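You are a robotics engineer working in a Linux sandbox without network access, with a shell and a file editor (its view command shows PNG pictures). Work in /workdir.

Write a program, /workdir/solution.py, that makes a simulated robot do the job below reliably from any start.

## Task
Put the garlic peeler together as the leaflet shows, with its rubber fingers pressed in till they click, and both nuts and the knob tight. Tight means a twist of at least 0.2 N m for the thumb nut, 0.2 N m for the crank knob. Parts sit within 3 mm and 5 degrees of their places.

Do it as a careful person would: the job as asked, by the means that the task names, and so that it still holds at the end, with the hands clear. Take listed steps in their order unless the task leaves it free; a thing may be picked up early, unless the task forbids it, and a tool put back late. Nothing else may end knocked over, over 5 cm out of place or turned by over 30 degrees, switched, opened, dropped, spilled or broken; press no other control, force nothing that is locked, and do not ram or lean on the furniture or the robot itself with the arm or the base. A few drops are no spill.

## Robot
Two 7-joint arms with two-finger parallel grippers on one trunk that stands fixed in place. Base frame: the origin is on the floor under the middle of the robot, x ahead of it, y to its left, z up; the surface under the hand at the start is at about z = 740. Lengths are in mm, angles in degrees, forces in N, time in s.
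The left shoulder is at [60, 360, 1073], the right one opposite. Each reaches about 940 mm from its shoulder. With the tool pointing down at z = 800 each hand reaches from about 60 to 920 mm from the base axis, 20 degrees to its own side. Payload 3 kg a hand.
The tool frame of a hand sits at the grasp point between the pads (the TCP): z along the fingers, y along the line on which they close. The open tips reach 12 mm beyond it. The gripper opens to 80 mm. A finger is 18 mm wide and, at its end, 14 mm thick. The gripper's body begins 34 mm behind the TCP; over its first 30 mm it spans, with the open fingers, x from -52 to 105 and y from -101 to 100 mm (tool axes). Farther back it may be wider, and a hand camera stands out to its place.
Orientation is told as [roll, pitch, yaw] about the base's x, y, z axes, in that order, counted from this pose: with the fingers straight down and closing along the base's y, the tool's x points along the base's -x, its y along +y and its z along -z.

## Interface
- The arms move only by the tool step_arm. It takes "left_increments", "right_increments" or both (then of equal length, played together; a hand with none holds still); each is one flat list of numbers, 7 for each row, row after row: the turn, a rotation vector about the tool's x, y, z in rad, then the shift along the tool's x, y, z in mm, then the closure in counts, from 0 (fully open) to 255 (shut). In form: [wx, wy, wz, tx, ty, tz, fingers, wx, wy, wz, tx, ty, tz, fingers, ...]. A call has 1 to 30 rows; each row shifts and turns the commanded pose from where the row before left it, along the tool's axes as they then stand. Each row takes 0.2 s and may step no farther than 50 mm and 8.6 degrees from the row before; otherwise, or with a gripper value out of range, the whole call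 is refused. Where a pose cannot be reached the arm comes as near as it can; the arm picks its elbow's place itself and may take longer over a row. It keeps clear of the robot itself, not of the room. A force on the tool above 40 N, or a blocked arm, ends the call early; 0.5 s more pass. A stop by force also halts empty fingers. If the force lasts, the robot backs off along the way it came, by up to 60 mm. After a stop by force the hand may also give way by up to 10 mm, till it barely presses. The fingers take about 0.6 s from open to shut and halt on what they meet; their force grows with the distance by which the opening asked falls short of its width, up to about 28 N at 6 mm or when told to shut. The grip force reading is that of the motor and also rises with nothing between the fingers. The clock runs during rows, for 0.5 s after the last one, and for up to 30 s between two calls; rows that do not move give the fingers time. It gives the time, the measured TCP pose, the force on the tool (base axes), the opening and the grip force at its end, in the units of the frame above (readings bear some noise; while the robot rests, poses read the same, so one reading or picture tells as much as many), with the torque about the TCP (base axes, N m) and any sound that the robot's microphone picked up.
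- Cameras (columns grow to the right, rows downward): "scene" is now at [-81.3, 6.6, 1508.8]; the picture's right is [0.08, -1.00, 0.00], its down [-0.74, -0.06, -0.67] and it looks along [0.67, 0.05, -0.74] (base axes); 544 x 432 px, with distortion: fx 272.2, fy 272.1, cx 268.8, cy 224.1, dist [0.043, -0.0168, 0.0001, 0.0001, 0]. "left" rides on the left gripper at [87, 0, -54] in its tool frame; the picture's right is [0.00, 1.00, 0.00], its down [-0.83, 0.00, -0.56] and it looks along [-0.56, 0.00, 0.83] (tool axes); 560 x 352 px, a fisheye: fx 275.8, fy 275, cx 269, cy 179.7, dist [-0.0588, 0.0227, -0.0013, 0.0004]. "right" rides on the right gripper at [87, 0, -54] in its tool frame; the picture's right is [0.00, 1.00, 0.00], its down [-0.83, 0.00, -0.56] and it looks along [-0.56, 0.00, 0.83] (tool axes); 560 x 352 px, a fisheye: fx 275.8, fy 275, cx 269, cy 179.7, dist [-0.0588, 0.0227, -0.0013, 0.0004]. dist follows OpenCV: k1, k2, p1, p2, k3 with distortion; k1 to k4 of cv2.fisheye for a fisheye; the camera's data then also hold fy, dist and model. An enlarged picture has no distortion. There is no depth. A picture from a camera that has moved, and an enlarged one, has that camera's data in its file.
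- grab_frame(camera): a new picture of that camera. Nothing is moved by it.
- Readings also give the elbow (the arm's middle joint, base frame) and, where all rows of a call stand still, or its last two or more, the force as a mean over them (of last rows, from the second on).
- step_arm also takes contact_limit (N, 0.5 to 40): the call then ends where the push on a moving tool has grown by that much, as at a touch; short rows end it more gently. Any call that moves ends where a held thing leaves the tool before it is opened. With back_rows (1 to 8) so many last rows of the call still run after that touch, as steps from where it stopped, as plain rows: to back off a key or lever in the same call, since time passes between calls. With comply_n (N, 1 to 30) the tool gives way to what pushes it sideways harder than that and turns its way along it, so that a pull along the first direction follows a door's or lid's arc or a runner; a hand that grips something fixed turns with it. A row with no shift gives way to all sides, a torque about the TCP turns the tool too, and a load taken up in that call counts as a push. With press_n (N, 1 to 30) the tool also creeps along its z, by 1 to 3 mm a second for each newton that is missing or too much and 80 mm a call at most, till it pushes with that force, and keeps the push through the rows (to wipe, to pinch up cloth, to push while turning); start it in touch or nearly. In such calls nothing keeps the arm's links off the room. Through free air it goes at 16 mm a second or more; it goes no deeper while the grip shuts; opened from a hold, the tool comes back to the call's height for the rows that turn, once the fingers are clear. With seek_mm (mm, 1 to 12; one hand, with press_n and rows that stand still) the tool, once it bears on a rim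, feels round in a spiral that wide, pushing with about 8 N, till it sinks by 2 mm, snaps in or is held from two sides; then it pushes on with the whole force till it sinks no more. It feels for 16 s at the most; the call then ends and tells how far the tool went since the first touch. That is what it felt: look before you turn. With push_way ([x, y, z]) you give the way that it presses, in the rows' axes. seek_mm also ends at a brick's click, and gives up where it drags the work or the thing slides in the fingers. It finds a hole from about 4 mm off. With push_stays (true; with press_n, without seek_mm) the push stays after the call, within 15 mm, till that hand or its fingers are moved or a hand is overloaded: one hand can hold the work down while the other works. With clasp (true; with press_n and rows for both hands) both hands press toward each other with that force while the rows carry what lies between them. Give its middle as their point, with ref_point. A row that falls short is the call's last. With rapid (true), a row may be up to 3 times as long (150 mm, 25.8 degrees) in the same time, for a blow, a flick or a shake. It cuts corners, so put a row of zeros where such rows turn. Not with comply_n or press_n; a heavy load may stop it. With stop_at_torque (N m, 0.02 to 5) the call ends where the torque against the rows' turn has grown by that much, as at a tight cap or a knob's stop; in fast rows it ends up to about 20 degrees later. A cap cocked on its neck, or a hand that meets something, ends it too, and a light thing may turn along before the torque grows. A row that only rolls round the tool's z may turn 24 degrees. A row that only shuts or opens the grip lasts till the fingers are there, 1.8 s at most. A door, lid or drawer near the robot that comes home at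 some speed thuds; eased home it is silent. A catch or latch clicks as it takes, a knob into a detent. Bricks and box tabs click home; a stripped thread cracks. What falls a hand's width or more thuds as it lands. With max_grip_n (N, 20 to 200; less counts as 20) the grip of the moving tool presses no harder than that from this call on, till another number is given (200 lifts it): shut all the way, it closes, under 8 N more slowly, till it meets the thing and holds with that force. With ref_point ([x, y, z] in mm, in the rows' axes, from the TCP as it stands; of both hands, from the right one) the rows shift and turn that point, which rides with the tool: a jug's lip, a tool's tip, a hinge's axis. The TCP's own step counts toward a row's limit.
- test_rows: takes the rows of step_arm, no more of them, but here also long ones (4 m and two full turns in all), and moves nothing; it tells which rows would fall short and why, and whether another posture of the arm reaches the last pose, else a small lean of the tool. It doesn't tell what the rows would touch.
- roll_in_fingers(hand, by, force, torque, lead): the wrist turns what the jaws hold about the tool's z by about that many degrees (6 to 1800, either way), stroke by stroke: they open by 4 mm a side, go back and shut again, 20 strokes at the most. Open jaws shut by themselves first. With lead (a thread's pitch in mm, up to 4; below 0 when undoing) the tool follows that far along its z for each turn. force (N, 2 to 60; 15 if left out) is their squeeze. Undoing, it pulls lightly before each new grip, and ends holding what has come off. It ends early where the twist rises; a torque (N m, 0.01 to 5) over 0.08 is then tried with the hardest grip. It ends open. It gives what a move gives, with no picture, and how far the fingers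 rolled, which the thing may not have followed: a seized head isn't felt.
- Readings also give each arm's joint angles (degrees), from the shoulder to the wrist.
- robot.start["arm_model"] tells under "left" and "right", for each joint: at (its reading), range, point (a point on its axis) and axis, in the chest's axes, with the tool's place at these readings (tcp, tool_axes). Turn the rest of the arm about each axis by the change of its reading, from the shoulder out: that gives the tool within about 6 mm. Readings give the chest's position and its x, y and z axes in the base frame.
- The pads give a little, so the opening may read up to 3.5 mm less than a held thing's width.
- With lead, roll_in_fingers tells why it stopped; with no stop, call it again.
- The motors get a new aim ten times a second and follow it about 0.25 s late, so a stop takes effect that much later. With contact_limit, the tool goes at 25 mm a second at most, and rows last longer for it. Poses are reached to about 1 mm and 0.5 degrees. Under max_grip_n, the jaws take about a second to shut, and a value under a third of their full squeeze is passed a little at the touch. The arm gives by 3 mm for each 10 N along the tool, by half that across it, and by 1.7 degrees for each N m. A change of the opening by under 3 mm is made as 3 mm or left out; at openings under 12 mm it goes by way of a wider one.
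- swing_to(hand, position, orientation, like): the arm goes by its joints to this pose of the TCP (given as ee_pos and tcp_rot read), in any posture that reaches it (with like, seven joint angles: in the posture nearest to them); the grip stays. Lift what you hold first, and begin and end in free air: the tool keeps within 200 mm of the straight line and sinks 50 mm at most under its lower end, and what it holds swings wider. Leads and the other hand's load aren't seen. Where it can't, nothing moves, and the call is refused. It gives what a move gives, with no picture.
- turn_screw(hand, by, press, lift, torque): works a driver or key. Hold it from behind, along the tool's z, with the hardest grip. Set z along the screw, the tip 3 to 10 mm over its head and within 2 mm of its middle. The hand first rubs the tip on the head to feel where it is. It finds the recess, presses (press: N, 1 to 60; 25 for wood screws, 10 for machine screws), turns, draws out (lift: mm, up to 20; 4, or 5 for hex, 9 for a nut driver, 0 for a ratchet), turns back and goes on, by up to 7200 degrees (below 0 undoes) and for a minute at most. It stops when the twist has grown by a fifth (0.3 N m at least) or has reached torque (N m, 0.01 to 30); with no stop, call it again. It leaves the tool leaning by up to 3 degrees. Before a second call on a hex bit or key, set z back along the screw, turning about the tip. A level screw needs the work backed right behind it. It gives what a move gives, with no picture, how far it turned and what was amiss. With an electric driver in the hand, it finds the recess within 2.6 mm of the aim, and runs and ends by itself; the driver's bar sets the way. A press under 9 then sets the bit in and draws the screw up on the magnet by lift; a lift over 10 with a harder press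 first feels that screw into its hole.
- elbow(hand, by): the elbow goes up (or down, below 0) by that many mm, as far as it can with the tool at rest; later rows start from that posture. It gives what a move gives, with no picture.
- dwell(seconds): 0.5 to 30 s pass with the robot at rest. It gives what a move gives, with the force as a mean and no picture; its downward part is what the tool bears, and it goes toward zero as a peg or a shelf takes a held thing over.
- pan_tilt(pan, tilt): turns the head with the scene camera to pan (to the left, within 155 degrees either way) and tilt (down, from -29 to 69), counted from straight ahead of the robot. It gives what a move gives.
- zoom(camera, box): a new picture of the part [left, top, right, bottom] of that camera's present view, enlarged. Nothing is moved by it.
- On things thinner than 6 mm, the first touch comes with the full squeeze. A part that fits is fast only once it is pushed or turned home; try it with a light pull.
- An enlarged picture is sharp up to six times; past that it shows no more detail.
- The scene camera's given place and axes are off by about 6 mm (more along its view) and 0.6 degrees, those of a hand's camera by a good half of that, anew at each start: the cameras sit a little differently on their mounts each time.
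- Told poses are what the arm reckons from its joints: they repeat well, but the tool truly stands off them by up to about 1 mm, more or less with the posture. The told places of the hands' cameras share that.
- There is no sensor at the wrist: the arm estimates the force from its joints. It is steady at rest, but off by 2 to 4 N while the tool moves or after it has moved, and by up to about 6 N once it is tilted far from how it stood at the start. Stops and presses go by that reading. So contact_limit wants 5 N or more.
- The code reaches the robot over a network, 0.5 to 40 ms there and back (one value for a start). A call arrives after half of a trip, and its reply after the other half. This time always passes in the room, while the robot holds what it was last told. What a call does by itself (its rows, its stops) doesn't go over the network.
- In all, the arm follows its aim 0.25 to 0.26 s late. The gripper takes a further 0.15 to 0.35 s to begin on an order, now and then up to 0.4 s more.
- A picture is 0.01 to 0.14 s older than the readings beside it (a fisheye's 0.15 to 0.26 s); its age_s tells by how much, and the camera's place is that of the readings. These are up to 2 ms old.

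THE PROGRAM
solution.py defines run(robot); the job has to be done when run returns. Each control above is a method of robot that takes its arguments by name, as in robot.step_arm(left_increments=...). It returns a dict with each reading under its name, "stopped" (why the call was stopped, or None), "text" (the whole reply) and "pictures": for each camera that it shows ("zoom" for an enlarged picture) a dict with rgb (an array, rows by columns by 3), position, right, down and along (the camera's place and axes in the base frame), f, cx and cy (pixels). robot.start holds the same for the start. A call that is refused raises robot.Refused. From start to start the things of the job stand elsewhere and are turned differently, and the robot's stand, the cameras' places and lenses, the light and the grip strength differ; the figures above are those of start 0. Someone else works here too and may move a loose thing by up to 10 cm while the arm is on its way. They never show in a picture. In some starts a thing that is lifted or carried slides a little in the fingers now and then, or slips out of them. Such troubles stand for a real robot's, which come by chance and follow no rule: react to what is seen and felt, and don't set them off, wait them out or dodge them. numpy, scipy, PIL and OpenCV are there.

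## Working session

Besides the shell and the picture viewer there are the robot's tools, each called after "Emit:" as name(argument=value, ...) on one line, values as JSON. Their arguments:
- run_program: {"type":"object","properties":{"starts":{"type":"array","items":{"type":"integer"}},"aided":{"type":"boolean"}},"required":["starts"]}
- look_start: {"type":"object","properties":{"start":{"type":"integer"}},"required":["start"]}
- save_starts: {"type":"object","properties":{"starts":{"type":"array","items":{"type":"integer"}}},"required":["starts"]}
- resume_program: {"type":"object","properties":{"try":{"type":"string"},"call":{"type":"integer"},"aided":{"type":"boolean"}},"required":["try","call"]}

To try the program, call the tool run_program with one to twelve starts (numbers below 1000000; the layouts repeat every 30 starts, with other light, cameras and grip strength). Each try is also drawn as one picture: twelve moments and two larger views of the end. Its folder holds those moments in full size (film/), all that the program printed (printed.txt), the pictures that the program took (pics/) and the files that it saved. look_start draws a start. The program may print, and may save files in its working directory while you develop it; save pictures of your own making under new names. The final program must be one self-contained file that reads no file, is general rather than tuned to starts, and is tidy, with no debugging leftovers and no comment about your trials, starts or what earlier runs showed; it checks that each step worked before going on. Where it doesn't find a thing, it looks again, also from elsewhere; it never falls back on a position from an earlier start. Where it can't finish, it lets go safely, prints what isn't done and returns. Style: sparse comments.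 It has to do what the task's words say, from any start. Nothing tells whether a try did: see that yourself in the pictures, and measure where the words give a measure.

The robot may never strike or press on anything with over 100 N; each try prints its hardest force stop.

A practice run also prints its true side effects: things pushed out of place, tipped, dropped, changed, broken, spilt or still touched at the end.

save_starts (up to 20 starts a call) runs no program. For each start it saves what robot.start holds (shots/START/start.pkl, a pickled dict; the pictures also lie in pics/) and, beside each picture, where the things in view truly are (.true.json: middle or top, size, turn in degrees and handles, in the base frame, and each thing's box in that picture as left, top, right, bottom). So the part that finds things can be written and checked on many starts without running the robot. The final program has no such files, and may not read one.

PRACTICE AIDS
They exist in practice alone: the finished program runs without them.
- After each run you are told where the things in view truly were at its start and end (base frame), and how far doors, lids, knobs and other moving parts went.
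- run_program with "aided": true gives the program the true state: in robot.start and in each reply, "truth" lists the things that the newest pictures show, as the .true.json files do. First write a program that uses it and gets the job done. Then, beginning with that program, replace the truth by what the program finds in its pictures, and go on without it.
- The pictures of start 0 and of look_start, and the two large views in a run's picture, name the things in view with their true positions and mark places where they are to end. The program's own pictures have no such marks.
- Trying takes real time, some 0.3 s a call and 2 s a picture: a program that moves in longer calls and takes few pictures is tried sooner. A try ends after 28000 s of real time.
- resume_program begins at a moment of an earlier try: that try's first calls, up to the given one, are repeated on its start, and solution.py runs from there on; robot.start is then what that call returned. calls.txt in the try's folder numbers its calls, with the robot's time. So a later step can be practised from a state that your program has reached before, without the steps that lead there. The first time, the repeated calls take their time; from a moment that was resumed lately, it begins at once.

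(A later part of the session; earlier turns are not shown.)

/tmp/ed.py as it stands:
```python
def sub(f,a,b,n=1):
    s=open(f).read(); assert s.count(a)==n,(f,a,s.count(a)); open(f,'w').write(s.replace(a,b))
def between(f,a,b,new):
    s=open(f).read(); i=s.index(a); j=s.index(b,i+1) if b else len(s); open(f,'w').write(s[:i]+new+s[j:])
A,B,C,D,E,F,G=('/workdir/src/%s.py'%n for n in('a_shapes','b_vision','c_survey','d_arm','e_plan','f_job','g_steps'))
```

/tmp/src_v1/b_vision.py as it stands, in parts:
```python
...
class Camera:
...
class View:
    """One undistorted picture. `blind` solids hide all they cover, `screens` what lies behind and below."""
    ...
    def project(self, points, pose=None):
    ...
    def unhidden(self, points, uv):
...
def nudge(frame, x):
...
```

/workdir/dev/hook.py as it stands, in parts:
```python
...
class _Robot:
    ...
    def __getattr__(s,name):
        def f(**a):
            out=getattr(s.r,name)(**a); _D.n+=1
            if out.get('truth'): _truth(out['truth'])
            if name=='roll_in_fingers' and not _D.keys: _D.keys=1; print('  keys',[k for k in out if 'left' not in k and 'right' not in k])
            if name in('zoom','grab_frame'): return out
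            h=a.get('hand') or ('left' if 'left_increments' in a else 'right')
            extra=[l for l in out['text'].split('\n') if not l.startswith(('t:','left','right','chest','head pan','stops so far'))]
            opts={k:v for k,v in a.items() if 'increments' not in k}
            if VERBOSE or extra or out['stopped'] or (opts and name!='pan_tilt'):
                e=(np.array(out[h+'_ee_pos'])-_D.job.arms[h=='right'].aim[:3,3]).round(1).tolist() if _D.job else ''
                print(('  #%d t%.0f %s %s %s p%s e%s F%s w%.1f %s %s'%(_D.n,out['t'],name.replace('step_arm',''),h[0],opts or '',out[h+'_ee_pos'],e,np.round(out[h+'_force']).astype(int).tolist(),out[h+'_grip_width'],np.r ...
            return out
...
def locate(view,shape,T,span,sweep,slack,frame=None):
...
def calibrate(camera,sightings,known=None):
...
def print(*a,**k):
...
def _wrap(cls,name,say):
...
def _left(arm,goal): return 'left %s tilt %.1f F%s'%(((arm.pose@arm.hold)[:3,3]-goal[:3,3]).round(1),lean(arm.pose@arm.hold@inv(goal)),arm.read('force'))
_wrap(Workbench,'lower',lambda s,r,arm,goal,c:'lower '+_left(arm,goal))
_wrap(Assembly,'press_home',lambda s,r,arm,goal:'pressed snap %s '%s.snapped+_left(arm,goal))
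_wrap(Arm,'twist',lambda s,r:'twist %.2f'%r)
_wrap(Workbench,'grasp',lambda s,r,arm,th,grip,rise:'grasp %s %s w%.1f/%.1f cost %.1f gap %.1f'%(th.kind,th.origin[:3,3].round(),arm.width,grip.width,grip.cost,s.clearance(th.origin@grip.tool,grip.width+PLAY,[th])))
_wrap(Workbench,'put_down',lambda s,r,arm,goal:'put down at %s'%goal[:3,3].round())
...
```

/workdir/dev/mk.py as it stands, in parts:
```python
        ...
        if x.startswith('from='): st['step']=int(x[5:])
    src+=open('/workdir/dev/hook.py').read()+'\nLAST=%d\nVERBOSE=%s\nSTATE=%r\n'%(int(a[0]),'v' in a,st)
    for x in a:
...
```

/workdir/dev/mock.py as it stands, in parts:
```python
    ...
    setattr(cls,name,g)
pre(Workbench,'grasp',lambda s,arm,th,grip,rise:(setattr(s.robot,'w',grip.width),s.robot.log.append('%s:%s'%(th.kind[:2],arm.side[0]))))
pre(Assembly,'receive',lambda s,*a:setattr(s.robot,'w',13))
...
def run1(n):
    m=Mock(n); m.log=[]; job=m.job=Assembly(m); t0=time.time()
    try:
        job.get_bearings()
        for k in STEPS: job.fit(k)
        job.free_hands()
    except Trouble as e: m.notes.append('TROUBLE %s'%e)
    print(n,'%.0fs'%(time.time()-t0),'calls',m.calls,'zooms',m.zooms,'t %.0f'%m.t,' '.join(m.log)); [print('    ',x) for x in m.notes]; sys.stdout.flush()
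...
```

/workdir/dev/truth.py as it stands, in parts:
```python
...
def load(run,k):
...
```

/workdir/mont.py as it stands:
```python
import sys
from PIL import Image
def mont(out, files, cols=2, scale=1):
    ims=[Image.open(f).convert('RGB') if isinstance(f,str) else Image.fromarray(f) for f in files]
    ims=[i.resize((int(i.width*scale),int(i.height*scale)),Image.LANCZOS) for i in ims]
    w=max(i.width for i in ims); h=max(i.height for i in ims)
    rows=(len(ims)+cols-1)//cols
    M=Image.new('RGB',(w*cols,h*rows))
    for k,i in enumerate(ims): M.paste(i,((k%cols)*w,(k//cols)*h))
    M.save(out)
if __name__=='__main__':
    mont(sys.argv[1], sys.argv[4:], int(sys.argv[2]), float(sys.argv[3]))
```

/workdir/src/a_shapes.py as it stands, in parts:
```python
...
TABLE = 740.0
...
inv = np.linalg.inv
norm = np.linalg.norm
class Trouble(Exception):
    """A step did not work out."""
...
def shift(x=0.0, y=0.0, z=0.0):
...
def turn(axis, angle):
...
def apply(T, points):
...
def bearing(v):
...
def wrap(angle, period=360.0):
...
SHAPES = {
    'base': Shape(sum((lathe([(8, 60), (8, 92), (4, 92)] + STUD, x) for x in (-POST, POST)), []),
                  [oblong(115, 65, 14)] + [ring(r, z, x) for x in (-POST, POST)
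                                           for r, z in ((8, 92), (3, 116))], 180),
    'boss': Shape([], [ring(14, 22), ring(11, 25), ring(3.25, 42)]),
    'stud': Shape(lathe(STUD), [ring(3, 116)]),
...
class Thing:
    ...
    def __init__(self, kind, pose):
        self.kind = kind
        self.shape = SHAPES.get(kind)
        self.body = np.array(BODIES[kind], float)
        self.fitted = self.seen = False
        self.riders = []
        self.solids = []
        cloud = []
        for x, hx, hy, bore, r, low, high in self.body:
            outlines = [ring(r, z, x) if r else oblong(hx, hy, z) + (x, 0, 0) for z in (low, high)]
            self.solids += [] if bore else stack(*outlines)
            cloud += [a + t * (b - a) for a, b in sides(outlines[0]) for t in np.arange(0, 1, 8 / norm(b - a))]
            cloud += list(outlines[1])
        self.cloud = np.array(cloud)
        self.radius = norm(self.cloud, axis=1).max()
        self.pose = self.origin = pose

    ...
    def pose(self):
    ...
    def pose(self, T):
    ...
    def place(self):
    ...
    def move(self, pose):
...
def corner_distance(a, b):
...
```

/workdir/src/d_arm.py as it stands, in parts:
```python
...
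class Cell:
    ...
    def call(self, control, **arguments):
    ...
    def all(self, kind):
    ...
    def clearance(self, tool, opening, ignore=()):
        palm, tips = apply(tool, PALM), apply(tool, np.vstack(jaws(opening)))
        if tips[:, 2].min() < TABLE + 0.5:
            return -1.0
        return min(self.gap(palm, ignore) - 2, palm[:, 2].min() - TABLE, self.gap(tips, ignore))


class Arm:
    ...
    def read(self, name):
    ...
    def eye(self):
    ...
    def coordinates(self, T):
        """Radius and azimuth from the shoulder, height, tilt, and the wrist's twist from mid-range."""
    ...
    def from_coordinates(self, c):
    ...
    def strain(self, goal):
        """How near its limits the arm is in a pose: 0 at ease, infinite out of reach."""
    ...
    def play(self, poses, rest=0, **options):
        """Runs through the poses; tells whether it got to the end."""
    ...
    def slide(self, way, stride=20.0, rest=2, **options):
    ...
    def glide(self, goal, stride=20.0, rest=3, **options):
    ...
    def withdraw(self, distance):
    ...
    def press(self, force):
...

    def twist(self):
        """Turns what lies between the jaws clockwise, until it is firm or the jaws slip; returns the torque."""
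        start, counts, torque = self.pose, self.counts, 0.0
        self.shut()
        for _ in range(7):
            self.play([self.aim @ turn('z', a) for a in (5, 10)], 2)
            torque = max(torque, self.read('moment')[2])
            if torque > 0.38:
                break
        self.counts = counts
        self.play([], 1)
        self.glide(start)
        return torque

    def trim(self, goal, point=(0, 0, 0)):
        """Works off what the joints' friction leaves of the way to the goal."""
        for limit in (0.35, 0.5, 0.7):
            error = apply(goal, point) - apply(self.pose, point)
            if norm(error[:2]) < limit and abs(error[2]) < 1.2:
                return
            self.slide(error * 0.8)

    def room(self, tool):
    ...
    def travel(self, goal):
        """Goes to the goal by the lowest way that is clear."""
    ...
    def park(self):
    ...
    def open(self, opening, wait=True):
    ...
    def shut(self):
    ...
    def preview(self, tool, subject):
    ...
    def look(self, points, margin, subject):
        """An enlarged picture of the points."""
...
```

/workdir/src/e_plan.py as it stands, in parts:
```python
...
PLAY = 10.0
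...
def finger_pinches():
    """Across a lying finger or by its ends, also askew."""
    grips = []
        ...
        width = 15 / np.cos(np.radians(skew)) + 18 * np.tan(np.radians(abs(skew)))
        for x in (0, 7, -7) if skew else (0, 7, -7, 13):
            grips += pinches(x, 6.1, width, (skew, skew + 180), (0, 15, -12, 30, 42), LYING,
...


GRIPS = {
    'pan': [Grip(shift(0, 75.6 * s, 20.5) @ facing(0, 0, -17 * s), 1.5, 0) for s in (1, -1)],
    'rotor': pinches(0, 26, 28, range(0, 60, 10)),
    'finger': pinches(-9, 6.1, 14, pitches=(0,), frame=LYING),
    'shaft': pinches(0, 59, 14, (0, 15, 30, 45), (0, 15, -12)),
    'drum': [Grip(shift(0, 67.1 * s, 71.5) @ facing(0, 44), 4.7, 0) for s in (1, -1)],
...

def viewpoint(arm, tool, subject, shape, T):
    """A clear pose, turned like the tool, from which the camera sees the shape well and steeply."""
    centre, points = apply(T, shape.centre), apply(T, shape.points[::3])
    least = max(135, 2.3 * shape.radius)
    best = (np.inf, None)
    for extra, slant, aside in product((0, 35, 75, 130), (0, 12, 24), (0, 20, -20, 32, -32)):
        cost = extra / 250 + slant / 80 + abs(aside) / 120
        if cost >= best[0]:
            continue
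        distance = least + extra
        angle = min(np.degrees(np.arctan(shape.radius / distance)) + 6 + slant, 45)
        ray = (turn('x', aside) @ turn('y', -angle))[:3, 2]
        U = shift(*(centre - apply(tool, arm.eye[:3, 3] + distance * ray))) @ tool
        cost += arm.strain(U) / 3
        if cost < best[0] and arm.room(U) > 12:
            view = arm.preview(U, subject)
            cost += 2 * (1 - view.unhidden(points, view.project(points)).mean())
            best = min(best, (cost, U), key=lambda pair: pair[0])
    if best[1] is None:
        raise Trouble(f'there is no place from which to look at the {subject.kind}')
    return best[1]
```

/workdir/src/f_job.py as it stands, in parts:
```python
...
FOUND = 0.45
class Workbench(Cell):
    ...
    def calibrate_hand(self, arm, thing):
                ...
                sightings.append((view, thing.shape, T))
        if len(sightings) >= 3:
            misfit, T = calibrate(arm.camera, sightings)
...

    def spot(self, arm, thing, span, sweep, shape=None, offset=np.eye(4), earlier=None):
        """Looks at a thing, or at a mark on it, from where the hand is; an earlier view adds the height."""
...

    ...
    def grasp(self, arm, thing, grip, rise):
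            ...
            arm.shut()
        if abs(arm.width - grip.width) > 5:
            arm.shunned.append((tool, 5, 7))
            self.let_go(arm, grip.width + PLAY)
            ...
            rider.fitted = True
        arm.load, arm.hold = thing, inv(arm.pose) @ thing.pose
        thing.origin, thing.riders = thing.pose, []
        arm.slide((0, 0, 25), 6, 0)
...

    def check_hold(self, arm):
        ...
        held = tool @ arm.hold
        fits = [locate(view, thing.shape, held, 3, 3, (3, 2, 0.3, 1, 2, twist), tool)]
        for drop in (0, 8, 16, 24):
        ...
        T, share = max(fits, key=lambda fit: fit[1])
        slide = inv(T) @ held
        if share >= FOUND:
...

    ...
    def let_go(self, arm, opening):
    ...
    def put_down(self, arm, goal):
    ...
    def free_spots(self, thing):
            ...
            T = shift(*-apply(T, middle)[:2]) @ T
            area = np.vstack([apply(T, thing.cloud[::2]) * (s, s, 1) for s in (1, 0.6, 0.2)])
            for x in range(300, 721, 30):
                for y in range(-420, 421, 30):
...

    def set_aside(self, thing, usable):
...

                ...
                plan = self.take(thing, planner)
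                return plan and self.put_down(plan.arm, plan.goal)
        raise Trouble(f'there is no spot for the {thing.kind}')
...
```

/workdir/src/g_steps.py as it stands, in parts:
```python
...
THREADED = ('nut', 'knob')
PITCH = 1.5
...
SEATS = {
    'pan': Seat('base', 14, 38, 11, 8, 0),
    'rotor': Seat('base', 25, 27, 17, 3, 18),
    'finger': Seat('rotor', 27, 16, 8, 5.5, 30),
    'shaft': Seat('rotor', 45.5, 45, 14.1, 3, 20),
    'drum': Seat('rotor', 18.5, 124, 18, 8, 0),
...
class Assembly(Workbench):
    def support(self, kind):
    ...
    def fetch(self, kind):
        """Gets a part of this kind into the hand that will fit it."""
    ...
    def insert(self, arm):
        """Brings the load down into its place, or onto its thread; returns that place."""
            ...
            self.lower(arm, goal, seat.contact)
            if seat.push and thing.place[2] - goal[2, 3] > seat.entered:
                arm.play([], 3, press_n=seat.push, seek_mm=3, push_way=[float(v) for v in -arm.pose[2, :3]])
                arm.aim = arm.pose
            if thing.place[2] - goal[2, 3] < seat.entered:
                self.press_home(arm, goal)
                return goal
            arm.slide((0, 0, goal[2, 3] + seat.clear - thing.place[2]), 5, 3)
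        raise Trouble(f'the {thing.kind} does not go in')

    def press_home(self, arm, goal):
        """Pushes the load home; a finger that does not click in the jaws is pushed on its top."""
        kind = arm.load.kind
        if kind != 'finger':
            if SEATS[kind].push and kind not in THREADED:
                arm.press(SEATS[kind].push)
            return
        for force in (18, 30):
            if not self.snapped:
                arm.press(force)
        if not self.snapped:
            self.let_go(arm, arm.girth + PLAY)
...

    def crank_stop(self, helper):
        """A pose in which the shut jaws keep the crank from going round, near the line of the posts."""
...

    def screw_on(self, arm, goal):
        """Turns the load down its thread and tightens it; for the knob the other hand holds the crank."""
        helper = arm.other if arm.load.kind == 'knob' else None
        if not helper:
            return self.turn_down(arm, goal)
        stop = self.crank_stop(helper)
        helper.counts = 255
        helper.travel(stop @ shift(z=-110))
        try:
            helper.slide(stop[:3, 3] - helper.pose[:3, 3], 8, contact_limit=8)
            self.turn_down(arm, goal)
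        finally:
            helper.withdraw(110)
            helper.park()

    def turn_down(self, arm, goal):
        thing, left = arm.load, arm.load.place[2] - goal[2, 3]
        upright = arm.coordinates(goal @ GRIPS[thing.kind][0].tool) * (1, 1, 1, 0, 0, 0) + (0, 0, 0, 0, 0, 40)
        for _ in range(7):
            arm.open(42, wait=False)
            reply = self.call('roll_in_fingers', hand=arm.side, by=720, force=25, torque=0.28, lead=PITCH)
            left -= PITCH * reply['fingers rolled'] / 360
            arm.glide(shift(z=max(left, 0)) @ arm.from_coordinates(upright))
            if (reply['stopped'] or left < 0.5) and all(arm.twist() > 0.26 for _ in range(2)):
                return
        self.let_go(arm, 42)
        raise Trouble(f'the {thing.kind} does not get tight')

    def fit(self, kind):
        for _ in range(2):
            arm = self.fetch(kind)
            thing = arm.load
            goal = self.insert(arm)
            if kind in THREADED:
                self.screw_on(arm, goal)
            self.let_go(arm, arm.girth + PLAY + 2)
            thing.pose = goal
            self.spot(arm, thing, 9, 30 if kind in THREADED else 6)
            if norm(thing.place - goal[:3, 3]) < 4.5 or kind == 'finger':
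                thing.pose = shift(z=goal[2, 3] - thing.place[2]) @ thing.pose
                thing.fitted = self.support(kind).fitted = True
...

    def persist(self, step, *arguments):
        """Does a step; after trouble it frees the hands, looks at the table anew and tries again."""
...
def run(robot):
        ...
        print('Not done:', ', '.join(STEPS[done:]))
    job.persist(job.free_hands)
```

```bash
cd /workdir && for s in 1 6 2; do echo == $s; grep -E 'calib' runs/027_start$s/log.txt | cut -c1-200; done; cat dev/truth.py; cat dev/st.py; cat dev/ov.py
```

```text
== 1
  [1] l calibrate_hand rotor share 1.00 d[ 7.5  0.8 -5.5] r[-0.   0.  -0.2] -> [385.9 310.  734.4] yaw -28.3 lean 0.0
  [2] l calibrate_hand rotor share 0.97 d[-1.5  0.5 -5.4] r[ 0.2  0.  -0. ] -> [384.3 310.6 734.6] yaw -28.3 lean 0.2
  [3] l calibrate_hand rotor share 0.95 d[ 0.4  0.1 -5.6] r[ 0.3 -0.1  0. ] -> [384.8 310.8 734.4] yaw -28.3 lean 0.3
  [4] l calibrate_hand rotor share 0.87 d[-0.3  0.3 -5.8] r[-0.  -0.3  0. ] -> [384.6 311.1 734.2] yaw -28.3 lean 0.3
  calib left misfit 0.15 [ 1.16  1.76 -4.63] [-0.12 -0.09 -0.2 ] [385.7 311.1 739.4] yaw -28.2 lean 0.0
  [6] r calibrate_hand block share 0.99 d[10.  -3.8 -5.5] r[-0.3 -0.  -0. ] -> [ 394.8 -136.6  734.4] yaw -89.8 lean 0.3
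  [7] r calibrate_hand block share 1.00 d[-4.2  3.  -7.3] r[-0.1 -0.2  0. ] -> [ 390.7 -133.7  732.7] yaw -89.8 lean 0.2
  [8] r calibrate_hand block share 1.00 d[-0.9  1.1 -7. ] r[-0.1 -0.2 -0.1] -> [ 389.9 -132.7  733. ] yaw -89.8 lean 0.3
  [9] r calibrate_hand block share 0.75 d[-2.1 -6.6 -1.6] r[ 0.5 -1.9 -0.3] -> [ 388.4 -139.1  738.5] yaw -90.1 lean 1.9
  calib right misfit 0.54 [-4.29 -1.13 -4.99] [0.03 0.44 0.52] [ 390.2 -137.   738.6] yaw -90.2 lean 0.0
  calib scene misfit 1.09 [-2.3  -6.31 -7.58] [-0.02  0.32  0.19] [378.3 309.2 740. ] yaw -28.1 lean 0.0
== 6
  [1] l calibrate_hand rotor share 0.97 d[ 7.  10.5 -5.9] r[0.1 0.3 0.1] -> [499.8 270.5 734.1] yaw -11.2 lean 0.3
  [2] l calibrate_hand rotor share 0.97 d[ 3.7  1.9 -5.3] r[ 0.1  0.  -0.1] -> [503.4 272.5 734.7] yaw -11.3 lean 0.1
  [3] l calibrate_hand rotor share 0.94 d[ 4.3 -1.4 -5.3] r[ 0.2 -0.   0.1] -> [507.7 271.2 734.7] yaw -11.2 lean 0.2
  [4] l calibrate_hand rotor share 0.91 d[ 0.6 -8.3 -5.5] r[-0.2 -0.2 -0. ] -> [508.4 262.8 734.5] yaw -11.3 lean 0.3
  calib left misfit 0.16 [-4.34  2.47 -4.03] [-0.1  -0.35  0.15] [504.1 266.6 739.3] yaw -11.6 lean 0.0
  [6] r calibrate_hand block share 0.96 d[14.6  4.1 -6.6] r[-0.1 -0.2  0.1] -> [ 492.7 -188.3  733.4] yaw -90.0 lean 0.2
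  [7] r calibrate_hand block share 1.00 d[-0.7  3.2 -7.7] r[-0.1 -0.2  0. ] -> [ 492.1 -185.1  732.3] yaw -90.0 lean 0.2
  [8] r calibrate_hand block share 0.81 d[ 1.3  0.4 -4.5] r[0.3 0.9 0.2] -> [ 493.  -184.6  735.5] yaw -89.8 lean 0.9
  [9] r calibrate_hand block share 0.99 d[-5.3  4.2 -6.4] r[-0.1 -0.  -0.1] -> [ 487.7 -180.4  733.6] yaw -89.9 lean 0.1
  calib right misfit 0.57 [ 0.7  -0.52 -6.2 ] [-0.09  0.21 -0.28] [ 490.2 -184.5  739.3] yaw -89.6 lean 0.0
  calib scene misfit 0.63 [-8.78  5.99  9.81] [ 0.9   0.14 -0.06] [492.9 260.  740. ] yaw -11.3 lean 0.0
== 2
  [1] l calibrate_hand rotor share 0.98 d[ 4.4 -4.3 -4.3] r[-0.2  0.7  0.3] -> [494.1 252.5 735.7] yaw -30.1 lean 0.7
  [2] l calibrate_hand rotor share 0.95 d[-6.4  4.  -1.6] r[ 0.3  0.7 -0.1] -> [487.5 256.7 738.4] yaw -30.2 lean 0.8
  [3] l calibrate_hand rotor share 0.95 d[-0.1  3.2 -4.1] r[0.7 0.5 0.1] -> [487.2 260.2 735.9] yaw -30.1 lean 0.9
  [4] l calibrate_hand rotor share 0.90 d[ 7.7  6.4 -4.1] r[ 0.5 -0.5 -0. ] -> [495.  266.7 735.9] yaw -30.2 lean 0.7
  calib left misfit 0.14 [4.55 3.97 0.06] [-0.65  0.02 -0.33] [494.6 259.6 739.3] yaw -29.9 lean 0.0
  [6] r calibrate_hand block share 0.99 d[4.9 2.8 5.9] r[0.6 0.  0. ] -> [ 482.5 -156.9  745.9] yaw -91.9 lean 0.6
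  [7] r calibrate_hand block share 1.00 d[ 3.1 -1.2  6.7] r[ 0.2  0.3 -0.1] -> [ 485.5 -158.1  746.7] yaw -92.0 lean 0.3
  [8] r calibrate_hand block share 0.99 d[-1.3 -1.7  6.3] r[0.  0.5 0.1] -> [ 483.9 -159.8  746.3] yaw -91.9 lean 0.5
  [9] r calibrate_hand block share 1.00 d[3.2 1.3 6.7] r[-0.5  0.1  0. ] -> [ 487.1 -158.7  746.7] yaw -91.9 lean 0.5
  calib right misfit 0.13 [ 1.77 -2.03  6.24] [-0.08 -0.23 -0.23] [ 484.6 -157.6  740. ] yaw -91.9 lean 0.0
  calib scene misfit 0.21 [ 0.6  -1.79  3.18] [ 0.17 -0.18 -0.33] [489.9 256.8 740. ] yaw -30.4 lean 0.0
import glob,pickle,json,time,sys
exec(''.join(open(f).read() for f in sorted(glob.glob('/workdir/src/[a-z]_*.py'))))
np.set_printoptions(suppress=True,precision=1,linewidth=170)
NAMES={'peeler base':'base','skin pan':'pan','peeler rotor':'rotor','drive shaft':'shaft','peeling drum':'drum','bearing bar':'bar','brass bush':'bush','peeler crank':'crank','rubber finger':'finger','thumb nut':'nut'}
def surveyed(s):
    class R: start=pickle.load(open(f'/workdir/shots/{s}/start.pkl','rb'))
    job=Assembly(R()); f=f'/tmp/sv{s}.pkl'
    import os
    if os.path.exists(f):
        th,tab=pickle.load(open(f,'rb')); job.things=[Thing(k,p) for k,p in th]; job.top=Chart.__new__(Chart); job.top.table=tab
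    else:
        P=pickle.load(open(glob.glob(f'/workdir/runs/007_start{s}/pics.pkl')[0] if glob.glob(f'/workdir/runs/007_start{s}/pics.pkl') else f'/workdir/runs/024_start{s}/pics.pkl','rb')); job.take_stock([View(p,job.scene) for p in P[1:]])
        pickle.dump(([(t.kind,t.pose) for t in job.things],job.top.table),open(f,'wb'))
    return job
def load(run,k):
    st,name,T,span,sweep,slack,frame,U=pickle.load(open(sorted(glob.glob('/workdir/runs/%s*/o/%03d.pkl'%(run,k)))[0],'rb'))
    v=View.__new__(View); v.__dict__.update(st); c=Camera(st['camera'][0]); c.mount=st['camera'][1]; v.camera=c
    v.rgb=cv2.imdecode(st['rgb'],1); v.image=cv2.GaussianBlur(v.rgb.astype(np.float32),(0,0),1.0)
    return v,name,T,span,sweep,slack,frame,U
def state(path,s):
    class R: start=pickle.load(open(f'/workdir/shots/{s}/start.pkl','rb'))
    st=json.load(open(path)); job=Assembly(R())
    job.things=[Thing(k,np.array(p)) for k,p,f,r in st['things']]
    for t,(k,p,f,r) in zip(job.things,st['things']): t.fitted=f; t.riders=[job.things[i] for i in r]
    job.top=Chart.__new__(Chart); job.top.table=np.zeros(Chart.SIZE[::-1],np.uint8); cv2.fillConvexPoly(job.top.table,np.array(st['table'],np.int32),1)
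    return job
import sys,glob,re,collections
import numpy as np
S=collections.defaultdict(list)
for d in sys.argv[1:]:
    for f in glob.glob('/workdir/runs/%s*/log.txt'%d):
        for l in open(f):
            m=re.match(r'\s+\[(\d+)\] (\w) (\w+) (\w+) share ([\d.]+) d\[(.*?)\] r\[(.*?)\]',l)
            if m: S[m[3],m[4]].append((float(m[5]),np.linalg.norm(np.array(m[6].split(),float)),np.linalg.norm(np.array(m[7].split(),float)),f.split('/')[3][:3]+'_'+f.split('/')[3][9:]+':'+m[1]))
for k,v in sorted(S.items()):
    v.sort(); s=[x[0] for x in v]
    print(k[0][:6],k[1],len(v),'med %.2f'%np.median(s),'low',' '.join('%.2f(%s)'%(x[0],x[3]) for x in v[:3] if x[0]<0.7),'| dmax %.1f'%max(x[1] for x in v) if k[0]!='spot' else '')
import sys,glob; sys.path[:0]=['/workdir']
from mont import mont
d=sorted(glob.glob('/workdir/runs/%s*'%sys.argv[1]))[0]; ks=[]
for x in sys.argv[2:]:
    a,_,b=x.partition('-'); ks+=range(int(a),int(b or a)+1)
cols=2 if len(ks)<=4 else 3 if len(ks)<=6 else 4 if len(ks)<=12 else 5
mont('/workdir/v/a.png',['%s/o/%03d.jpg'%(d,k) for k in ks],cols,min(1,1500/560/cols))
```

```bash
cd /workdir && cat > /tmp/c1.py <<'EOF'
exec(open('/workdir/dev/truth.py').read())
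from scipy.spatial.transform import Rotation
np.set_printoptions(precision=2)
for run in ['027_start1/..//027_start1','027_start6','027_start2','027_start4','027_start9','027_start10','027_start7','027_start8']:
    run=run.split('/')[0]
    import re
    ks=[(int(m[1]),m[2]) for m in re.finditer(r'\[(\d+)\] (\w) calibrate_hand',open('/workdir/runs/%s/log.txt'%run).read())]
    for side in 'lr':
        kk=[k for k,s in ks if s==side][-4:]
        L=[]
        for k in kk:
            st,name,T,span,sweep,slack,frame,U=pickle.load(open('/workdir/runs/%s/o/%03d.pkl'%(run,k),'rb'))
            v=View.__new__(View); v.__dict__.update(st); v.rgb=cv2.imdecode(st['rgb'],1); v.image=cv2.GaussianBlur(v.rgb.astype(np.float32),(0,0),1.0); L.append((v,name,U))
        cam=Camera(side)
        for v,_,_ in L: v.camera=cam
        shape=SHAPES[L[0][1]]
        s=[(v,shape,U) for v,_,U in L]
        out=[]
        for it in range(3):
            mis,T=calibrate(cam,s)
            out.append('%.2f %s z%.1f'%(mis,cam.mount[:3,3].round(1),T[2,3]))
            fits=[locate(v,shape,T,5,0,(9,9,9,1,1,3)) for v,_,_ in L]
            s=[(v,shape,f[0]) for (v,_,_),f in zip(L,fits)]
            out.append(str(np.round([f[1] for f in fits],2)))
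        print(run,side,' | '.join(out[:-1]))
EOF
timeout 500 python /tmp/c1.py
```

```text
027_start1 l 0.15 [ 1.2  1.8 -4.6] z739.4 | [1.   0.96 0.95 0.87] | 0.15 [ 1.2  1.7 -4.6] z739.4 | [1.   0.96 0.95 0.87] | 0.15 [ 1.2  1.7 -4.6] z739.4
027_start1 r 0.54 [-4.3 -1.1 -5. ] z738.6 | [0.99 1.   1.   1.  ] | 0.09 [-2.3 -0.6 -7.2] z739.7 | [0.99 1.   1.   1.  ] | 0.08 [-2.1 -0.6 -7.2] z739.7
027_start6 l 0.16 [-4.3  2.5 -4. ] z739.3 | [0.97 0.97 0.94 0.91] | 0.16 [-4.3  2.5 -4. ] z739.3 | [0.97 0.97 0.94 0.91] | 0.16 [-4.3  2.5 -4. ] z739.3
027_start6 r 0.57 [ 0.7 -0.5 -6.2] z739.3 | [0.96 0.99 0.99 0.99] | 0.11 [ 1.  -0.4 -7.5] z739.6 | [0.96 0.99 0.99 0.99] | 0.11 [ 1.  -0.3 -7.5] z739.6
027_start2 l 0.14 [4.5 4.  0.1] z739.3 | [0.98 0.96 0.95 0.9 ] | 0.14 [4.6 3.9 0.1] z739.3 | [0.98 0.96 0.95 0.9 ] | 0.14 [4.6 3.9 0.1] z739.3
027_start2 r 0.13 [ 1.8 -2.   6.2] z740.0 | [0.99 1.   0.99 1.  ] | 0.13 [ 1.8 -2.1  6.3] z740.0 | [0.99 1.   0.99 1.  ] | 0.13 [ 1.8 -2.1  6.3] z740.0
027_start4 l 0.16 [-0.8 -0.   1.2] z739.4 | [1.   0.96 0.93 0.87] | 0.16 [-0.8 -0.   1.2] z739.4 | [1.   0.96 0.93 0.86] | 0.16 [-0.8 -0.   1.2] z739.4
027_start4 r 0.16 [ 2.1 -2.7 -2.9] z739.9 | [0.99 1.   0.99 1.  ] | 0.16 [ 2.1 -2.7 -2.9] z739.9 | [0.99 1.   0.99 1.  ] | 0.16 [ 2.1 -2.7 -2.9] z739.9
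027_start9 l 0.10 [-1.2  0.1  2.8] z739.9 | [1.   0.97 0.97 0.81] | 0.10 [-1.2  0.1  2.8] z739.9 | [0.99 0.97 0.97 0.81] | 0.10 [-1.2  0.1  2.8] z739.9
027_start9 r 0.10 [2.4 3.4 5.5] z739.6 | [0.98 1.   0.99 0.99] | 0.09 [2.4 3.4 5.5] z739.6 | [0.98 1.   0.99 0.99] | 0.09 [2.4 3.4 5.5] z739.6
027_start10 l 0.14 [ 3.2 -0.1 -7. ] z739.5 | [0.94 0.98 0.98 0.9 ] | 0.14 [ 3.2 -0.1 -7. ] z739.5 | [0.94 0.98 0.98 0.9 ] | 0.14 [ 3.2 -0.1 -7. ] z739.5
027_start10 r 0.15 [0.1 0.5 5.2] z740.0 | [0.99 1.   0.99 1.  ] | 0.15 [0.1 0.5 5.2] z740.0 | [0.99 1.   0.99 1.  ] | 0.15 [0.1 0.5 5.2] z740.0
027_start7 l 0.17 [ 1.2 -1.4  1.3] z739.2 | [0.98 0.98 0.93 0.86] | 0.17 [ 1.2 -1.4  1.3] z739.2 | [0.98 0.98 0.93 0.86] | 0.17 [ 1.2 -1.4  1.3] z739.2
027_start7 r 0.15 [-0.   1.1 -1. ] z740.1 | [0.99 0.99 0.99 1.  ] | 0.15 [-0.   1.1 -1. ] z740.1 | [0.98 0.99 0.99 1.  ] | 0.15 [-0.   1.1 -1. ] z740.1
027_start8 l 0.14 [2.4 0.8 0.9] z739.9 | [0.96 0.96 0.93 0.85] | 0.14 [2.4 0.7 0.9] z739.9 | [0.96 0.95 0.93 0.85] | 0.14 [2.4 0.7 0.9] z739.9
027_start8 r 0.21 [0.9 1.1 1.3] z739.6 | [1.   1.   0.99 1.  ] | 0.21 [1.  1.  1.3] z739.6 | [1.   1.   0.99 1.  ] | 0.21 [1.  1.  1.3] z739.6
```

```bash
cd /workdir && for d in runs/027_start* runs/026_start* ; do echo $d $(grep -E 'gripper_force|grip force' $d/log.txt | head -1); awk '/== step/{s=$4} s=="finger" && (/> lower/||/> pressed/||/contact_limit.: (18|30)/){print}' $d/log.txt | sed -E "s/.*contact_limit.: ([0-9]+).*F\[([^]]*)\].*/  P\1 F[\2]/; s/ tilt.*//; s/  > lower left \[.* ([-0-9.]+) *\]/|L\1/; s/  > pressed snap (T|F)[a-z]* left \[.* ([-0-9.]+) *\]/ \1\2/" | tr -d '\n' | sed -E 's/F\[-?[0-9]+ -?[0-9]+ /F/g; s/\]//g'; echo; done 2>&1 | cut -c1-420
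```

```text
runs/027_start1
|L2.7  P18 F5  P30 F31 F-0.6|L1.3|L-0.7  P18 F2 T-3.5|L-0.4|L2.5  P18 F2  P30 F28 T-6.5|L-1.3|L-0.9
runs/027_start10
|L-0.7  P18 F3 T-2.7|L-0.7  P18 F2 T-2.3|L-0.3  P18 F4 T-2.4|L0.  P18 F0 T-1.8|L-0.2|L-1.4  P18 F1 T-2.7|L-0.5|L0.1  P18 F0 T-1.6
runs/027_start2
|L-0.9  P18 F2 T-2.9|L0.6  P18 F4 T-0.8|L0.7  P18 F2 T-0.8|L-1.4  P18 F4 T-3.3|L0.8|L-0.5  P18 F3 T-2.3|L0.3|L7.2 T-1.
runs/027_start4
|L-0.3  P18 F1 T-2.4|L0.3|L-1.1  P18 F2 T-2.4|L6.4 T-1.8|L-1.2|L-0.4  P18 F3 T-3.4|L0.2|L-0.1  P18 F4 T-1.3|L0.7|L-0.4|L6.1 T-1.9
runs/027_start6
|L-0.4  P18 F0 T-3.|L-0.6  P18 F1 T-2.6|L-1.1  P18 F3  P30 F5 T-5.2|L-0.3|L-0.7  P18 F4 T-3.1|L-0.9|L3.9  P18 F2 T-1.2|L-2.4|L-0.  P18 F2 T-0.7
runs/027_start7
|L-0.7  P18 F0 T-2.8|L-0.4  P18 F3  P30 F30 T-4.3|L-0.5  P18 F3 T-1.9|L0.7|L-0.2  P18 F4 T-2.7|L0.5|L-0.4|L-0.7  P18 F1 T-2.|L-0.8|L4.3  P18 F1 T-1.2
runs/027_start8
|L0.1  P18 F3 T-1.9|L0.  P18 F1 T-2.2|L-0.9|L0.1  P18 F3 T-1.1|L0.1  P18 F2 T-1.6|L-0.5|L-1.  P18 F0 T-2.3|L0.|L6.2 T-2.4
runs/027_start9
|L-0.8  P18 F6  P30 F34 T-7.7|L-0.6  P18 F3 T-2.7|L0.2|L0.2|L-0.1  P18 F6 T-1.5|L0.1|L-0.6  P18 F6  P30 F34 T-8.9|L-0.3|L0.2  P18 F3 T-1.7|L0.8|L-0.4|L0.6  P18 F3 T-1.3
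runs/026_start0
|L-0.2  P30 F30  > pressed True snap True left [ 1.2 -1.6 -3.3|L0.4  P30 F3  > pressed True snap True left [ 2.7 -0.1 -2.9|L-0.4  P30 F31  > pressed True snap True left [ 4.7  0.4 -2.7|L0.6|L-0.2  P30 F3  > pressed True snap True left [ 3.7  1.  -3.3|L-0.7|L-0.1  P30 F3  > pressed True snap True left [ 1.4 -2.7 -2.6|L-0.6|L5.3  P30 F4  > pressed True snap True left [-1.8  0.5 -1.2
runs/026_start13
|L-0.5  P30 F27  > pressed True snap True left [ 1.9  3.2 -7.7|L-0.5  P30 F31  > pressed True snap True left [ 2.1 -2.5 -6.4|L-0.7  P30 F28  > pressed True snap True left [ 1.2  0.8 -6. |L0.3  P30 F3  > pressed True snap True left [ 2.8  0.2 -6.5|L0.  P30 F26  > pressed True snap True left [ 1.4  3.5 -7.9|L0.2|L-0.  P30 F28  > pressed True snap True left [ 0.6  0.2 -9.7
runs/026_start3
|L0.2  P30 F2  > pressed True snap True left [ 1.8 -0.9 -5.1|L-1.2  P30 F28  > pressed True snap True left [ 2.1  2.6 -3.6|L-0.5  P30 F26  > pressed True snap True left [ 3.1  1.5 -5. |L-0.5  P30 F0  > pressed True snap True left [ 1.  -0.8 -4.4|L-0.2  P30 F6  > pressed True snap True left [ 1.6  0.7 -4.8|L0.9|L0.4  P30 F2  > pressed True snap True left [ 0.5 -0.6 -2.4
runs/026_start5
|L0.1  P30 F30  > pressed True snap True left [ 2.4 -0.6 -6.1|L-0.2  P30 F30  > pressed True snap True left [ 1.8 -0.6 -5.7|L-0.4  P30 F6  > pressed True snap True left [ 4.3 -0.5 -5.4|L0.  P30 F31  > pressed True snap True left [ 2.8  0.7 -4.6|L0.6  P30 F7  > pressed True snap True left [ 1.3  1.5 -6.7|L0.5|L-0.3  P30 F7  > pressed True snap True left [ 0.7 -3.3 -5. 
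```

```bash
cd /workdir && cp -r src /tmp/src_ctx6 && cat > /tmp/e.py <<'EOF'
exec(open('/tmp/ed.py').read())
# cloud with filled undersides
sub(A,"""            cloud += list(outlines[1])
""","""            cloud += list(outlines[1])
            grid = np.mgrid[-hx - r:hx + r:9, -hy - r:hy + r:9].reshape(2, -1).T
            cloud += [(x + u, v, low) for u, v in grid if not bore and corner_distance(abs(u) - hx, abs(v) - hy) < r - 3]
""")
sub(D,"TABLE + 0.5:","TABLE - 1:")
between(D,"    def twist(self):","    def trim(",'''    def seek(self, force):
        self.play([], 3, press_n=force, seek_mm=3, push_way=[float(v) for v in -self.pose[2, :3]])
        self.aim = self.pose

    def twist(self):
        """Gives what lies between the jaws a quarter turn clockwise with the whole grip, and comes back open."""
        start, counts = self.pose, self.counts
        self.shut()
        self.play([self.aim @ turn('z', a) for a in range(5, 91, 5)], 2, stop_at_torque=0.55)
        self.counts = counts
        self.play([], 1)
        self.glide(start)

''')
sub(E,"for x in (0, 7, -7) if skew else (0, 7, -7, 13):","for x in {0: (0, 7, -7, 13), 15: (0, 4, -4), 30: (0,)}[abs(skew)]:")
between(F,"        if len(sightings) >= 3:","    def spot(",'''        for _ in range(3 if len(sightings) >= 3 else 0):
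            misfit, T = calibrate(arm.camera, sightings)
            if misfit < 0.3:
                return thing.move(T)
            sightings = [(view, shape, locate(view, shape, T, 5, 0, (9, 9, 9, 1, 1, 3))[0])
                         for view, shape, _ in sightings]
        if len(sightings) < 3 or misfit > 0.8:
            raise Trouble(f'the {arm.side} camera could not be checked')
        thing.move(T)

''')
sub(F,"""        if abs(arm.width - grip.width) > 5:
""","""        squared = thing.kind == 'finger' and grip.width < 30
        if abs(arm.width - (14 if squared else grip.width)) > 5:
""")
sub(F,"""        arm.load, arm.hold = thing, inv(arm.pose) @ thing.pose
""","""        if squared:
            skew = wrap(bearing(arm.pose[:, 1]) + 90 - bearing(thing.pose[:, 2]), 180)
            thing.pose = nudge(shift(*arm.pose[:3, 3]), (0, 0, 0, 0, 0, skew)) @ thing.pose
        arm.load, arm.hold = thing, inv(arm.pose) @ thing.pose
""")
between(F,"        fits = [locate(view, thing.shape, held, 3","        slide = inv(T) @ held",'''        T, share = locate(view, thing.shape, held, 3, 3, (3, 2, 0.3, 1, 2, twist), tool)
        for drop in (0, 8, 16, 24):
            if share < 0.55 or not drop and norm(apply(T - held, thing.shape.centre)) > 2.5:
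                U, better = locate(view, thing.shape, shift(z=-drop) @ held, 6, 18, (4, 4, 1, 1, 1, 6),
                                   tool @ turn('x', 90))
                if better > share + 0.12:
                    T, share = U, better
''')
sub(F,"return plan and self.put_down(plan.arm, plan.goal)","return plan and self.put_down(plan.arm, plan.goal @ plan.grip.tool @ plan.arm.hold)")
sub(F,"""            area = np.vstack([apply(T, thing.cloud[::2]) * (s, s, 1) for s in (1, 0.6, 0.2)])
""","""            area = apply(T, thing.cloud[::2])
""")
between(G,"            if seat.push and thing.place[2] - goal[2, 3] > seat.entered:","    def crank_stop",'''            if seat.push and thing.place[2] - goal[2, 3] > seat.entered:
                arm.seek(seat.push)
            if thing.place[2] - goal[2, 3] < seat.entered and self.press_home(arm):
                return goal
            arm.slide((0, 0, goal[2, 3] + seat.clear - thing.place[2]), 5, 3)
        raise Trouble(f'the {thing.kind} does not go in')

    def press_home(self, arm):
        """Pushes the load home and tells whether it is; a finger has to click."""
        kind = arm.load.kind
        if kind == 'finger':
            for push, force in ((arm.press, 18), (arm.seek, 28), (arm.press, 32)):
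                if not self.snapped:
                    push(force)
            return self.snapped
        if SEATS[kind].push and kind not in THREADED:
            arm.press(SEATS[kind].push)
        return True

''')
between(G,"    def screw_on(","    def persist(",'''    def screw_on(self, arm, goal):
        """Turns the load down and tells whether it got tight; for the knob the other hand holds the crank."""
        helper = arm.other if arm.load.kind == 'knob' else None
        if not helper:
            return self.turn_down(arm, goal)
        stop = self.crank_stop(helper)
        helper.counts = 255
        helper.travel(stop @ shift(z=-110))
        try:
            helper.slide(stop[:3, 3] - helper.pose[:3, 3], 8, contact_limit=8)
            return self.turn_down(arm, goal)
        finally:
            helper.withdraw(110)
            helper.park()

    def turn_down(self, arm, goal):
        thing, left = arm.load, arm.load.place[2] - goal[2, 3]
        upright = arm.coordinates(goal @ GRIPS[thing.kind][0].tool) * (1, 1, 1, 0, 0, 0) + (0, 0, 0, 0, 0, 40)
        for angle in (720, 720, 720, 360, 360, 360):
            arm.open(42, wait=False)
            reply = self.call('roll_in_fingers', hand=arm.side, by=angle, force=25, torque=0.28, lead=PITCH)
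            left = max(0, left - PITCH * reply['fingers rolled'] / 360)
            arm.glide(shift(z=left) @ arm.from_coordinates(upright))
            thing.pose = shift(z=left) @ goal
            if (reply['stopped'] or left < 1) and self.tighten(arm, thing):
                return True
        return False

    def tighten(self, arm, thing):
        """Twists until the part has twice stayed behind while the jaws slipped on it with their whole grip."""
        angles = []
        for _ in range(6):
            view, _ = arm.look(apply(thing.pose, thing.shape.points), 10, thing)
            T, share = locate(view, thing.shape, thing.pose, 6, 30, (6, 6, 1, 0.01, 0.01, 3))
            angles.append(bearing(T[:, 0]) if share > FOUND else np.nan)
            if len(angles) > 2 and (np.abs(wrap(np.diff(angles[-3:]), 60)) < 7).all():
                return True
            arm.twist()
        return False

    def fit(self, kind):
        for _ in range(2):
            arm = self.fetch(kind)
            thing = arm.load
            goal = self.insert(arm)
            if kind in THREADED and not self.screw_on(arm, goal):
                print(f'Not done: the {kind} does not get tight')
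            self.let_go(arm, arm.girth + PLAY + 2)
            thing.pose = goal
            if kind != 'finger':
                self.spot(arm, thing, 9, 30 if kind in THREADED else 6)
            if norm(thing.place - goal[:3, 3]) < 4.5:
                thing.pose = shift(z=goal[2, 3] - thing.place[2]) @ thing.pose
                thing.fitted = self.support(kind).fitted = True
                return self.support(kind).riders.append(thing)
        raise Trouble(f'the {kind} does not sit in its place')

''')
sub(G,"""    job.persist(job.free_hands)
""","""    try:
        job.persist(job.free_hands)
    except Trouble:
        print('Not done: clearing the hands')
""")
H='/workdir/dev/hook.py'
sub(H,"_wrap(Assembly,'press_home',lambda s,r,arm,goal:'pressed snap %s '%s.snapped+_left(arm,goal))","_wrap(Assembly,'press_home',lambda s,r,arm:'pressed snap %s z %.1f F%s'%(s.snapped,arm.load.place[2]-TABLE-SEATS[arm.load.kind].height,arm.read('force')))")
sub(H,"_wrap(Arm,'twist',lambda s,r:'twist %.2f'%r)\n","_wrap(Assembly,'tighten',lambda s,r,*a:'tighten %s'%r)\n")
sub(H,"e=(np.array(out[h+'_ee_pos'])","if 'stop_at_torque' in a: extra.append('M%s'%out[h+'_moment'])\n                e=(np.array(out[h+'_ee_pos'])")
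open(H,'a').write('''
_travel=Arm.travel
def _trav(self,goal):
    try: _travel(self,goal)
    except Trouble as e:
        print('  travel failed: goal',self.coordinates(goal).round(),'at',self.coordinates(self.pose).round(),'joints',self.read('joint angles'),'strain %.2f'%self.strain(goal)); raise
Arm.travel=_trav
''')
EOF
python /tmp/e.py && python dev/mk.py 16 && (timeout 280 python dev/mock.py 1 8 & timeout 280 python dev/mock.py 9 12; wait)
```

```text
9 28s calls 149 zooms 55 t 314 pa:l ro:l fi:r fi:l fi:l fi:r
     TROUBLE the finger could not be gripped
12 38s calls 239 zooms 75 t 511 pa:l ro:r fi:r fi:l fi:r fi:r PUT fi:l fi:r PUT fi:r dr:r PUT
     TROUBLE there is no place from which to look at the drum
1 70s calls 508 zooms 146 t 1077 pa:l ro:r fi:r fi:r fi:l fi:l PUT fi:l fi:l PUT fi:r dr:r PUT fi:l PUT fi:l sh:l ba:l PUT bu:l PUT dr:r ba:l nu:r nu:r bu:r cr:l kn:l
     HIT right -1 at [577. 102. 848.] in slide<press<press_home<insert
     HIT right -4 at [577. 102. 843.] in slide<let_go
8 52s calls 473 zooms 143 t 1000 pa:l ro:l fi:r fi:r fi:l PUT fi:r fi:l fi:l PUT fi:r fi:l PUT fi:r sh:l ba:l PUT dr:r ba:l nu:l nu:r bu:l cr:l kn:l
```

```bash
cd /workdir && sed -i "s/setattr(s.robot,'w',grip.width)/setattr(s.robot,'w',14 if th.kind=='finger' and grip.width<30 else grip.width)/" dev/mock.py && sed -i "s/except Trouble as e: m.notes.append('TROUBLE %s'%e)/except Trouble as e: import traceback; m.notes.append('TROUBLE %s '%e+' < '.join(x.name for x in traceback.extract_tb(e.__traceback__)[:0:-1])+str([(t.kind,t.place.round().tolist()) for t in job.things if not t.fitted]))/" dev/mock.py && (timeout 280 python dev/mock.py 9 & timeout 280 python dev/mock.py 12; wait); python dev/map.py 12
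```

```text
12 44s calls 239 zooms 75 t 511 pa:l ro:r fi:r fi:l fi:r fi:r PUT fi:l fi:r PUT fi:r dr:r PUT
     TROUBLE there is no place from which to look at the drum viewpoint < measure < take < set_aside < fetch < fit[('leaflet', [747.0, -108.0, 740.0]), ('bar', [467.0, 8.0, 752.0]), ('rails', [467.0, 8.0, 740.0]), ('block', [387.0, -233.0, 740.0]), ('shaft', [387.0, -295.0, 745.0]), ('drum', [630.0, -270.0, 740.0]), ('finger', [446.0, -327.0, 748.0]), ('knob', [364.0, -83.0, 740.0]), ('bush', [529.0, -175.0, 740.0]), ('nut', [585.0, -143.0, 740.0]), ('nut', [459.0, 246.0, 740.0]), ('crank', [402.0, 420.0, 740.0])]
9 64s calls 483 zooms 144 t 1032 pa:l ro:l fi:r fi:l fi:l fi:r PUT fi:l fi:l PUT fi:r fi:r PUT fi:l sh:l ba:l PUT dr:l ba:r nu:l nu:r bu:l cr:l kn:r
```

View /workdir/v/a.png

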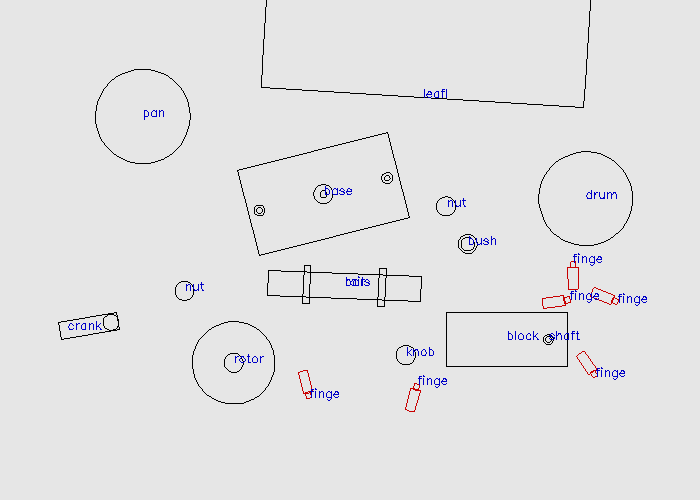

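```bash
cd /workdir && cat > /tmp/e.py <<'EOF'
exec(open('/tmp/ed.py').read())
sub(A,"for u, v in grid if not bore and corner_distance(abs(u) - hx, abs(v) - hy) < r - 3]","for u, v in grid if not low and corner_distance(abs(u) - hx, abs(v) - hy) < r - 3]")
sub(A,"cloud += [(x + u, v, low) for","cloud += [(x + u, v, 0) for")
between(E,"def viewpoint(",None,'''def viewpoint(arm, tool, subject, shape, T):
    """A clear pose, turned like the tool if that can be, from which the camera sees the shape well and steeply."""
    centre, points = apply(T, shape.centre), apply(T, shape.points[::3])
    least = max(135, 2.3 * shape.radius)
    best = (np.inf, None)
    for yaw, extra, slant, aside in product((0, 45, -45, 90, -90, 180), (0, 35, 75, 130), (0, 12, 24),
                                            (0, 20, -20, 32, -32)):
        cost = extra / 250 + slant / 80 + abs(aside) / 120 + np.sqrt(abs(yaw) / 30)
        if cost >= best[0]:
            continue
        distance = least + extra
        angle = min(np.degrees(np.arctan(shape.radius / distance)) + 6 + slant, 45)
        ray = (turn('x', aside) @ turn('y', -angle))[:3, 2]
        U = turn('z', yaw) @ tool
        U = shift(*(centre - apply(U, arm.eye[:3, 3] + distance * ray))) @ U
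        if arm.room(U) > 12:
            cost += arm.strain(U) / 3
            if cost < best[0]:
                view = arm.preview(U, subject)
                cost += 2 * (1 - view.unhidden(points, view.project(points)).mean())
                best = min(best, (cost, U), key=lambda pair: pair[0])
    if best[1] is None:
        raise Trouble(f'there is no place from which to look at the {subject.kind}')
    return best[1]
''')
EOF
python /tmp/e.py && python dev/mk.py 16 && (timeout 570 python dev/mock.py 12 0 3 5 11 & timeout 570 python dev/mock.py 13 14 15 16 17 18 19; wait)
```

```text
13 49s calls 441 zooms 140 t 917 pa:r ro:r fi:r fi:l fi:l fi:r fi:l PUT fi:l fi:r PUT fi:l sh:l dr:l ba:r nu:l nu:r bu:r cr:l kn:l
12 64s calls 469 zooms 144 t 985 pa:l ro:r fi:r fi:l fi:r fi:r PUT fi:l fi:r PUT fi:r dr:r PUT fi:r PUT fi:r sh:l dr:r ba:l nu:r nu:r bu:l cr:l kn:l
     HIT left -1 at [613.   1. 844.] in slide<press<press_home<insert
     HIT left -2 at [613.   1. 841.] in slide<let_go
14 52s calls 474 zooms 141 t 1006 pa:l ro:r fi:l fi:r fi:l fi:l PUT fi:r fi:l PUT fi:l fi:r PUT fi:r sh:r ba:r PUT dr:r ba:l nu:r nu:l bu:r cr:l kn:l
0 52s calls 448 zooms 140 t 928 pa:l ro:l fi:r fi:r fi:l fi:r PUT fi:r fi:l PUT fi:r fi:l PUT fi:r sh:l dr:r ba:l nu:l nu:l bu:l cr:l kn:l
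15 51s calls 464 zooms 142 t 985 pa:l ro:l fi:r fi:r fi:l fi:l fi:l PUT fi:l fi:l PUT fi:r sh:l ba:l PUT dr:r ba:l nu:r nu:l bu:l cr:l kn:l
3 51s calls 464 zooms 141 t 989 pa:l ro:l fi:r fi:l fi:l fi:l fi:l fi:l PUT fi:r PUT fi:r sh:l dr:r ba:r PUT ba:l nu:l nu:r bu:l cr:l kn:r
5 37s calls 443 zooms 139 t 931 pa:l ro:l fi:r fi:r fi:r fi:l fi:r fi:l PUT fi:r sh:l ba:l PUT dr:r ba:l nu:l nu:r bu:l cr:l kn:l
16 76s calls 477 zooms 142 t 1015 pa:l ro:l fi:l fi:r fi:l fi:r PUT fi:l fi:l PUT fi:l fi:l PUT fi:l sh:l ba:r PUT dr:r ba:l nu:l nu:r bu:r cr:l kn:r
11 53s calls 467 zooms 142 t 1001 pa:l ro:l fi:l fi:l fi:l fi:l PUT fi:r fi:l PUT fi:l fi:l PUT fi:l sh:l dr:r ba:l nu:l nu:r bu:r cr:l kn:r
     HIT left -0 at [ 419. -229.  760.] in slide<grasp<take<set_aside<fetch
17 56s calls 492 zooms 146 t 1043 pa:l ro:l fi:r fi:l PUT fi:r fi:l fi:l PUT fi:l fi:l PUT fi:r fi:r PUT fi:r sh:l ba:l PUT dr:l ba:l nu:r nu:l bu:r cr:l kn:l
18 39s calls 452 zooms 141 t 938 pa:l ro:r fi:r fi:l fi:r fi:l PUT fi:l fi:l fi:r PUT fi:l sh:r dr:r ba:r nu:l nu:l bu:l cr:l kn:r PUT kn:r
     HIT right -1 at [676. -59. 844.] in slide<press<press_home<insert
     HIT right -2 at [676. -59. 841.] in slide<let_go
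19 41s calls 448 zooms 138 t 948 pa:l ro:r fi:l fi:r fi:r fi:l fi:l PUT fi:l fi:l PUT fi:l sh:l dr:r ba:l nu:l nu:r bu:l cr:l kn:r
```

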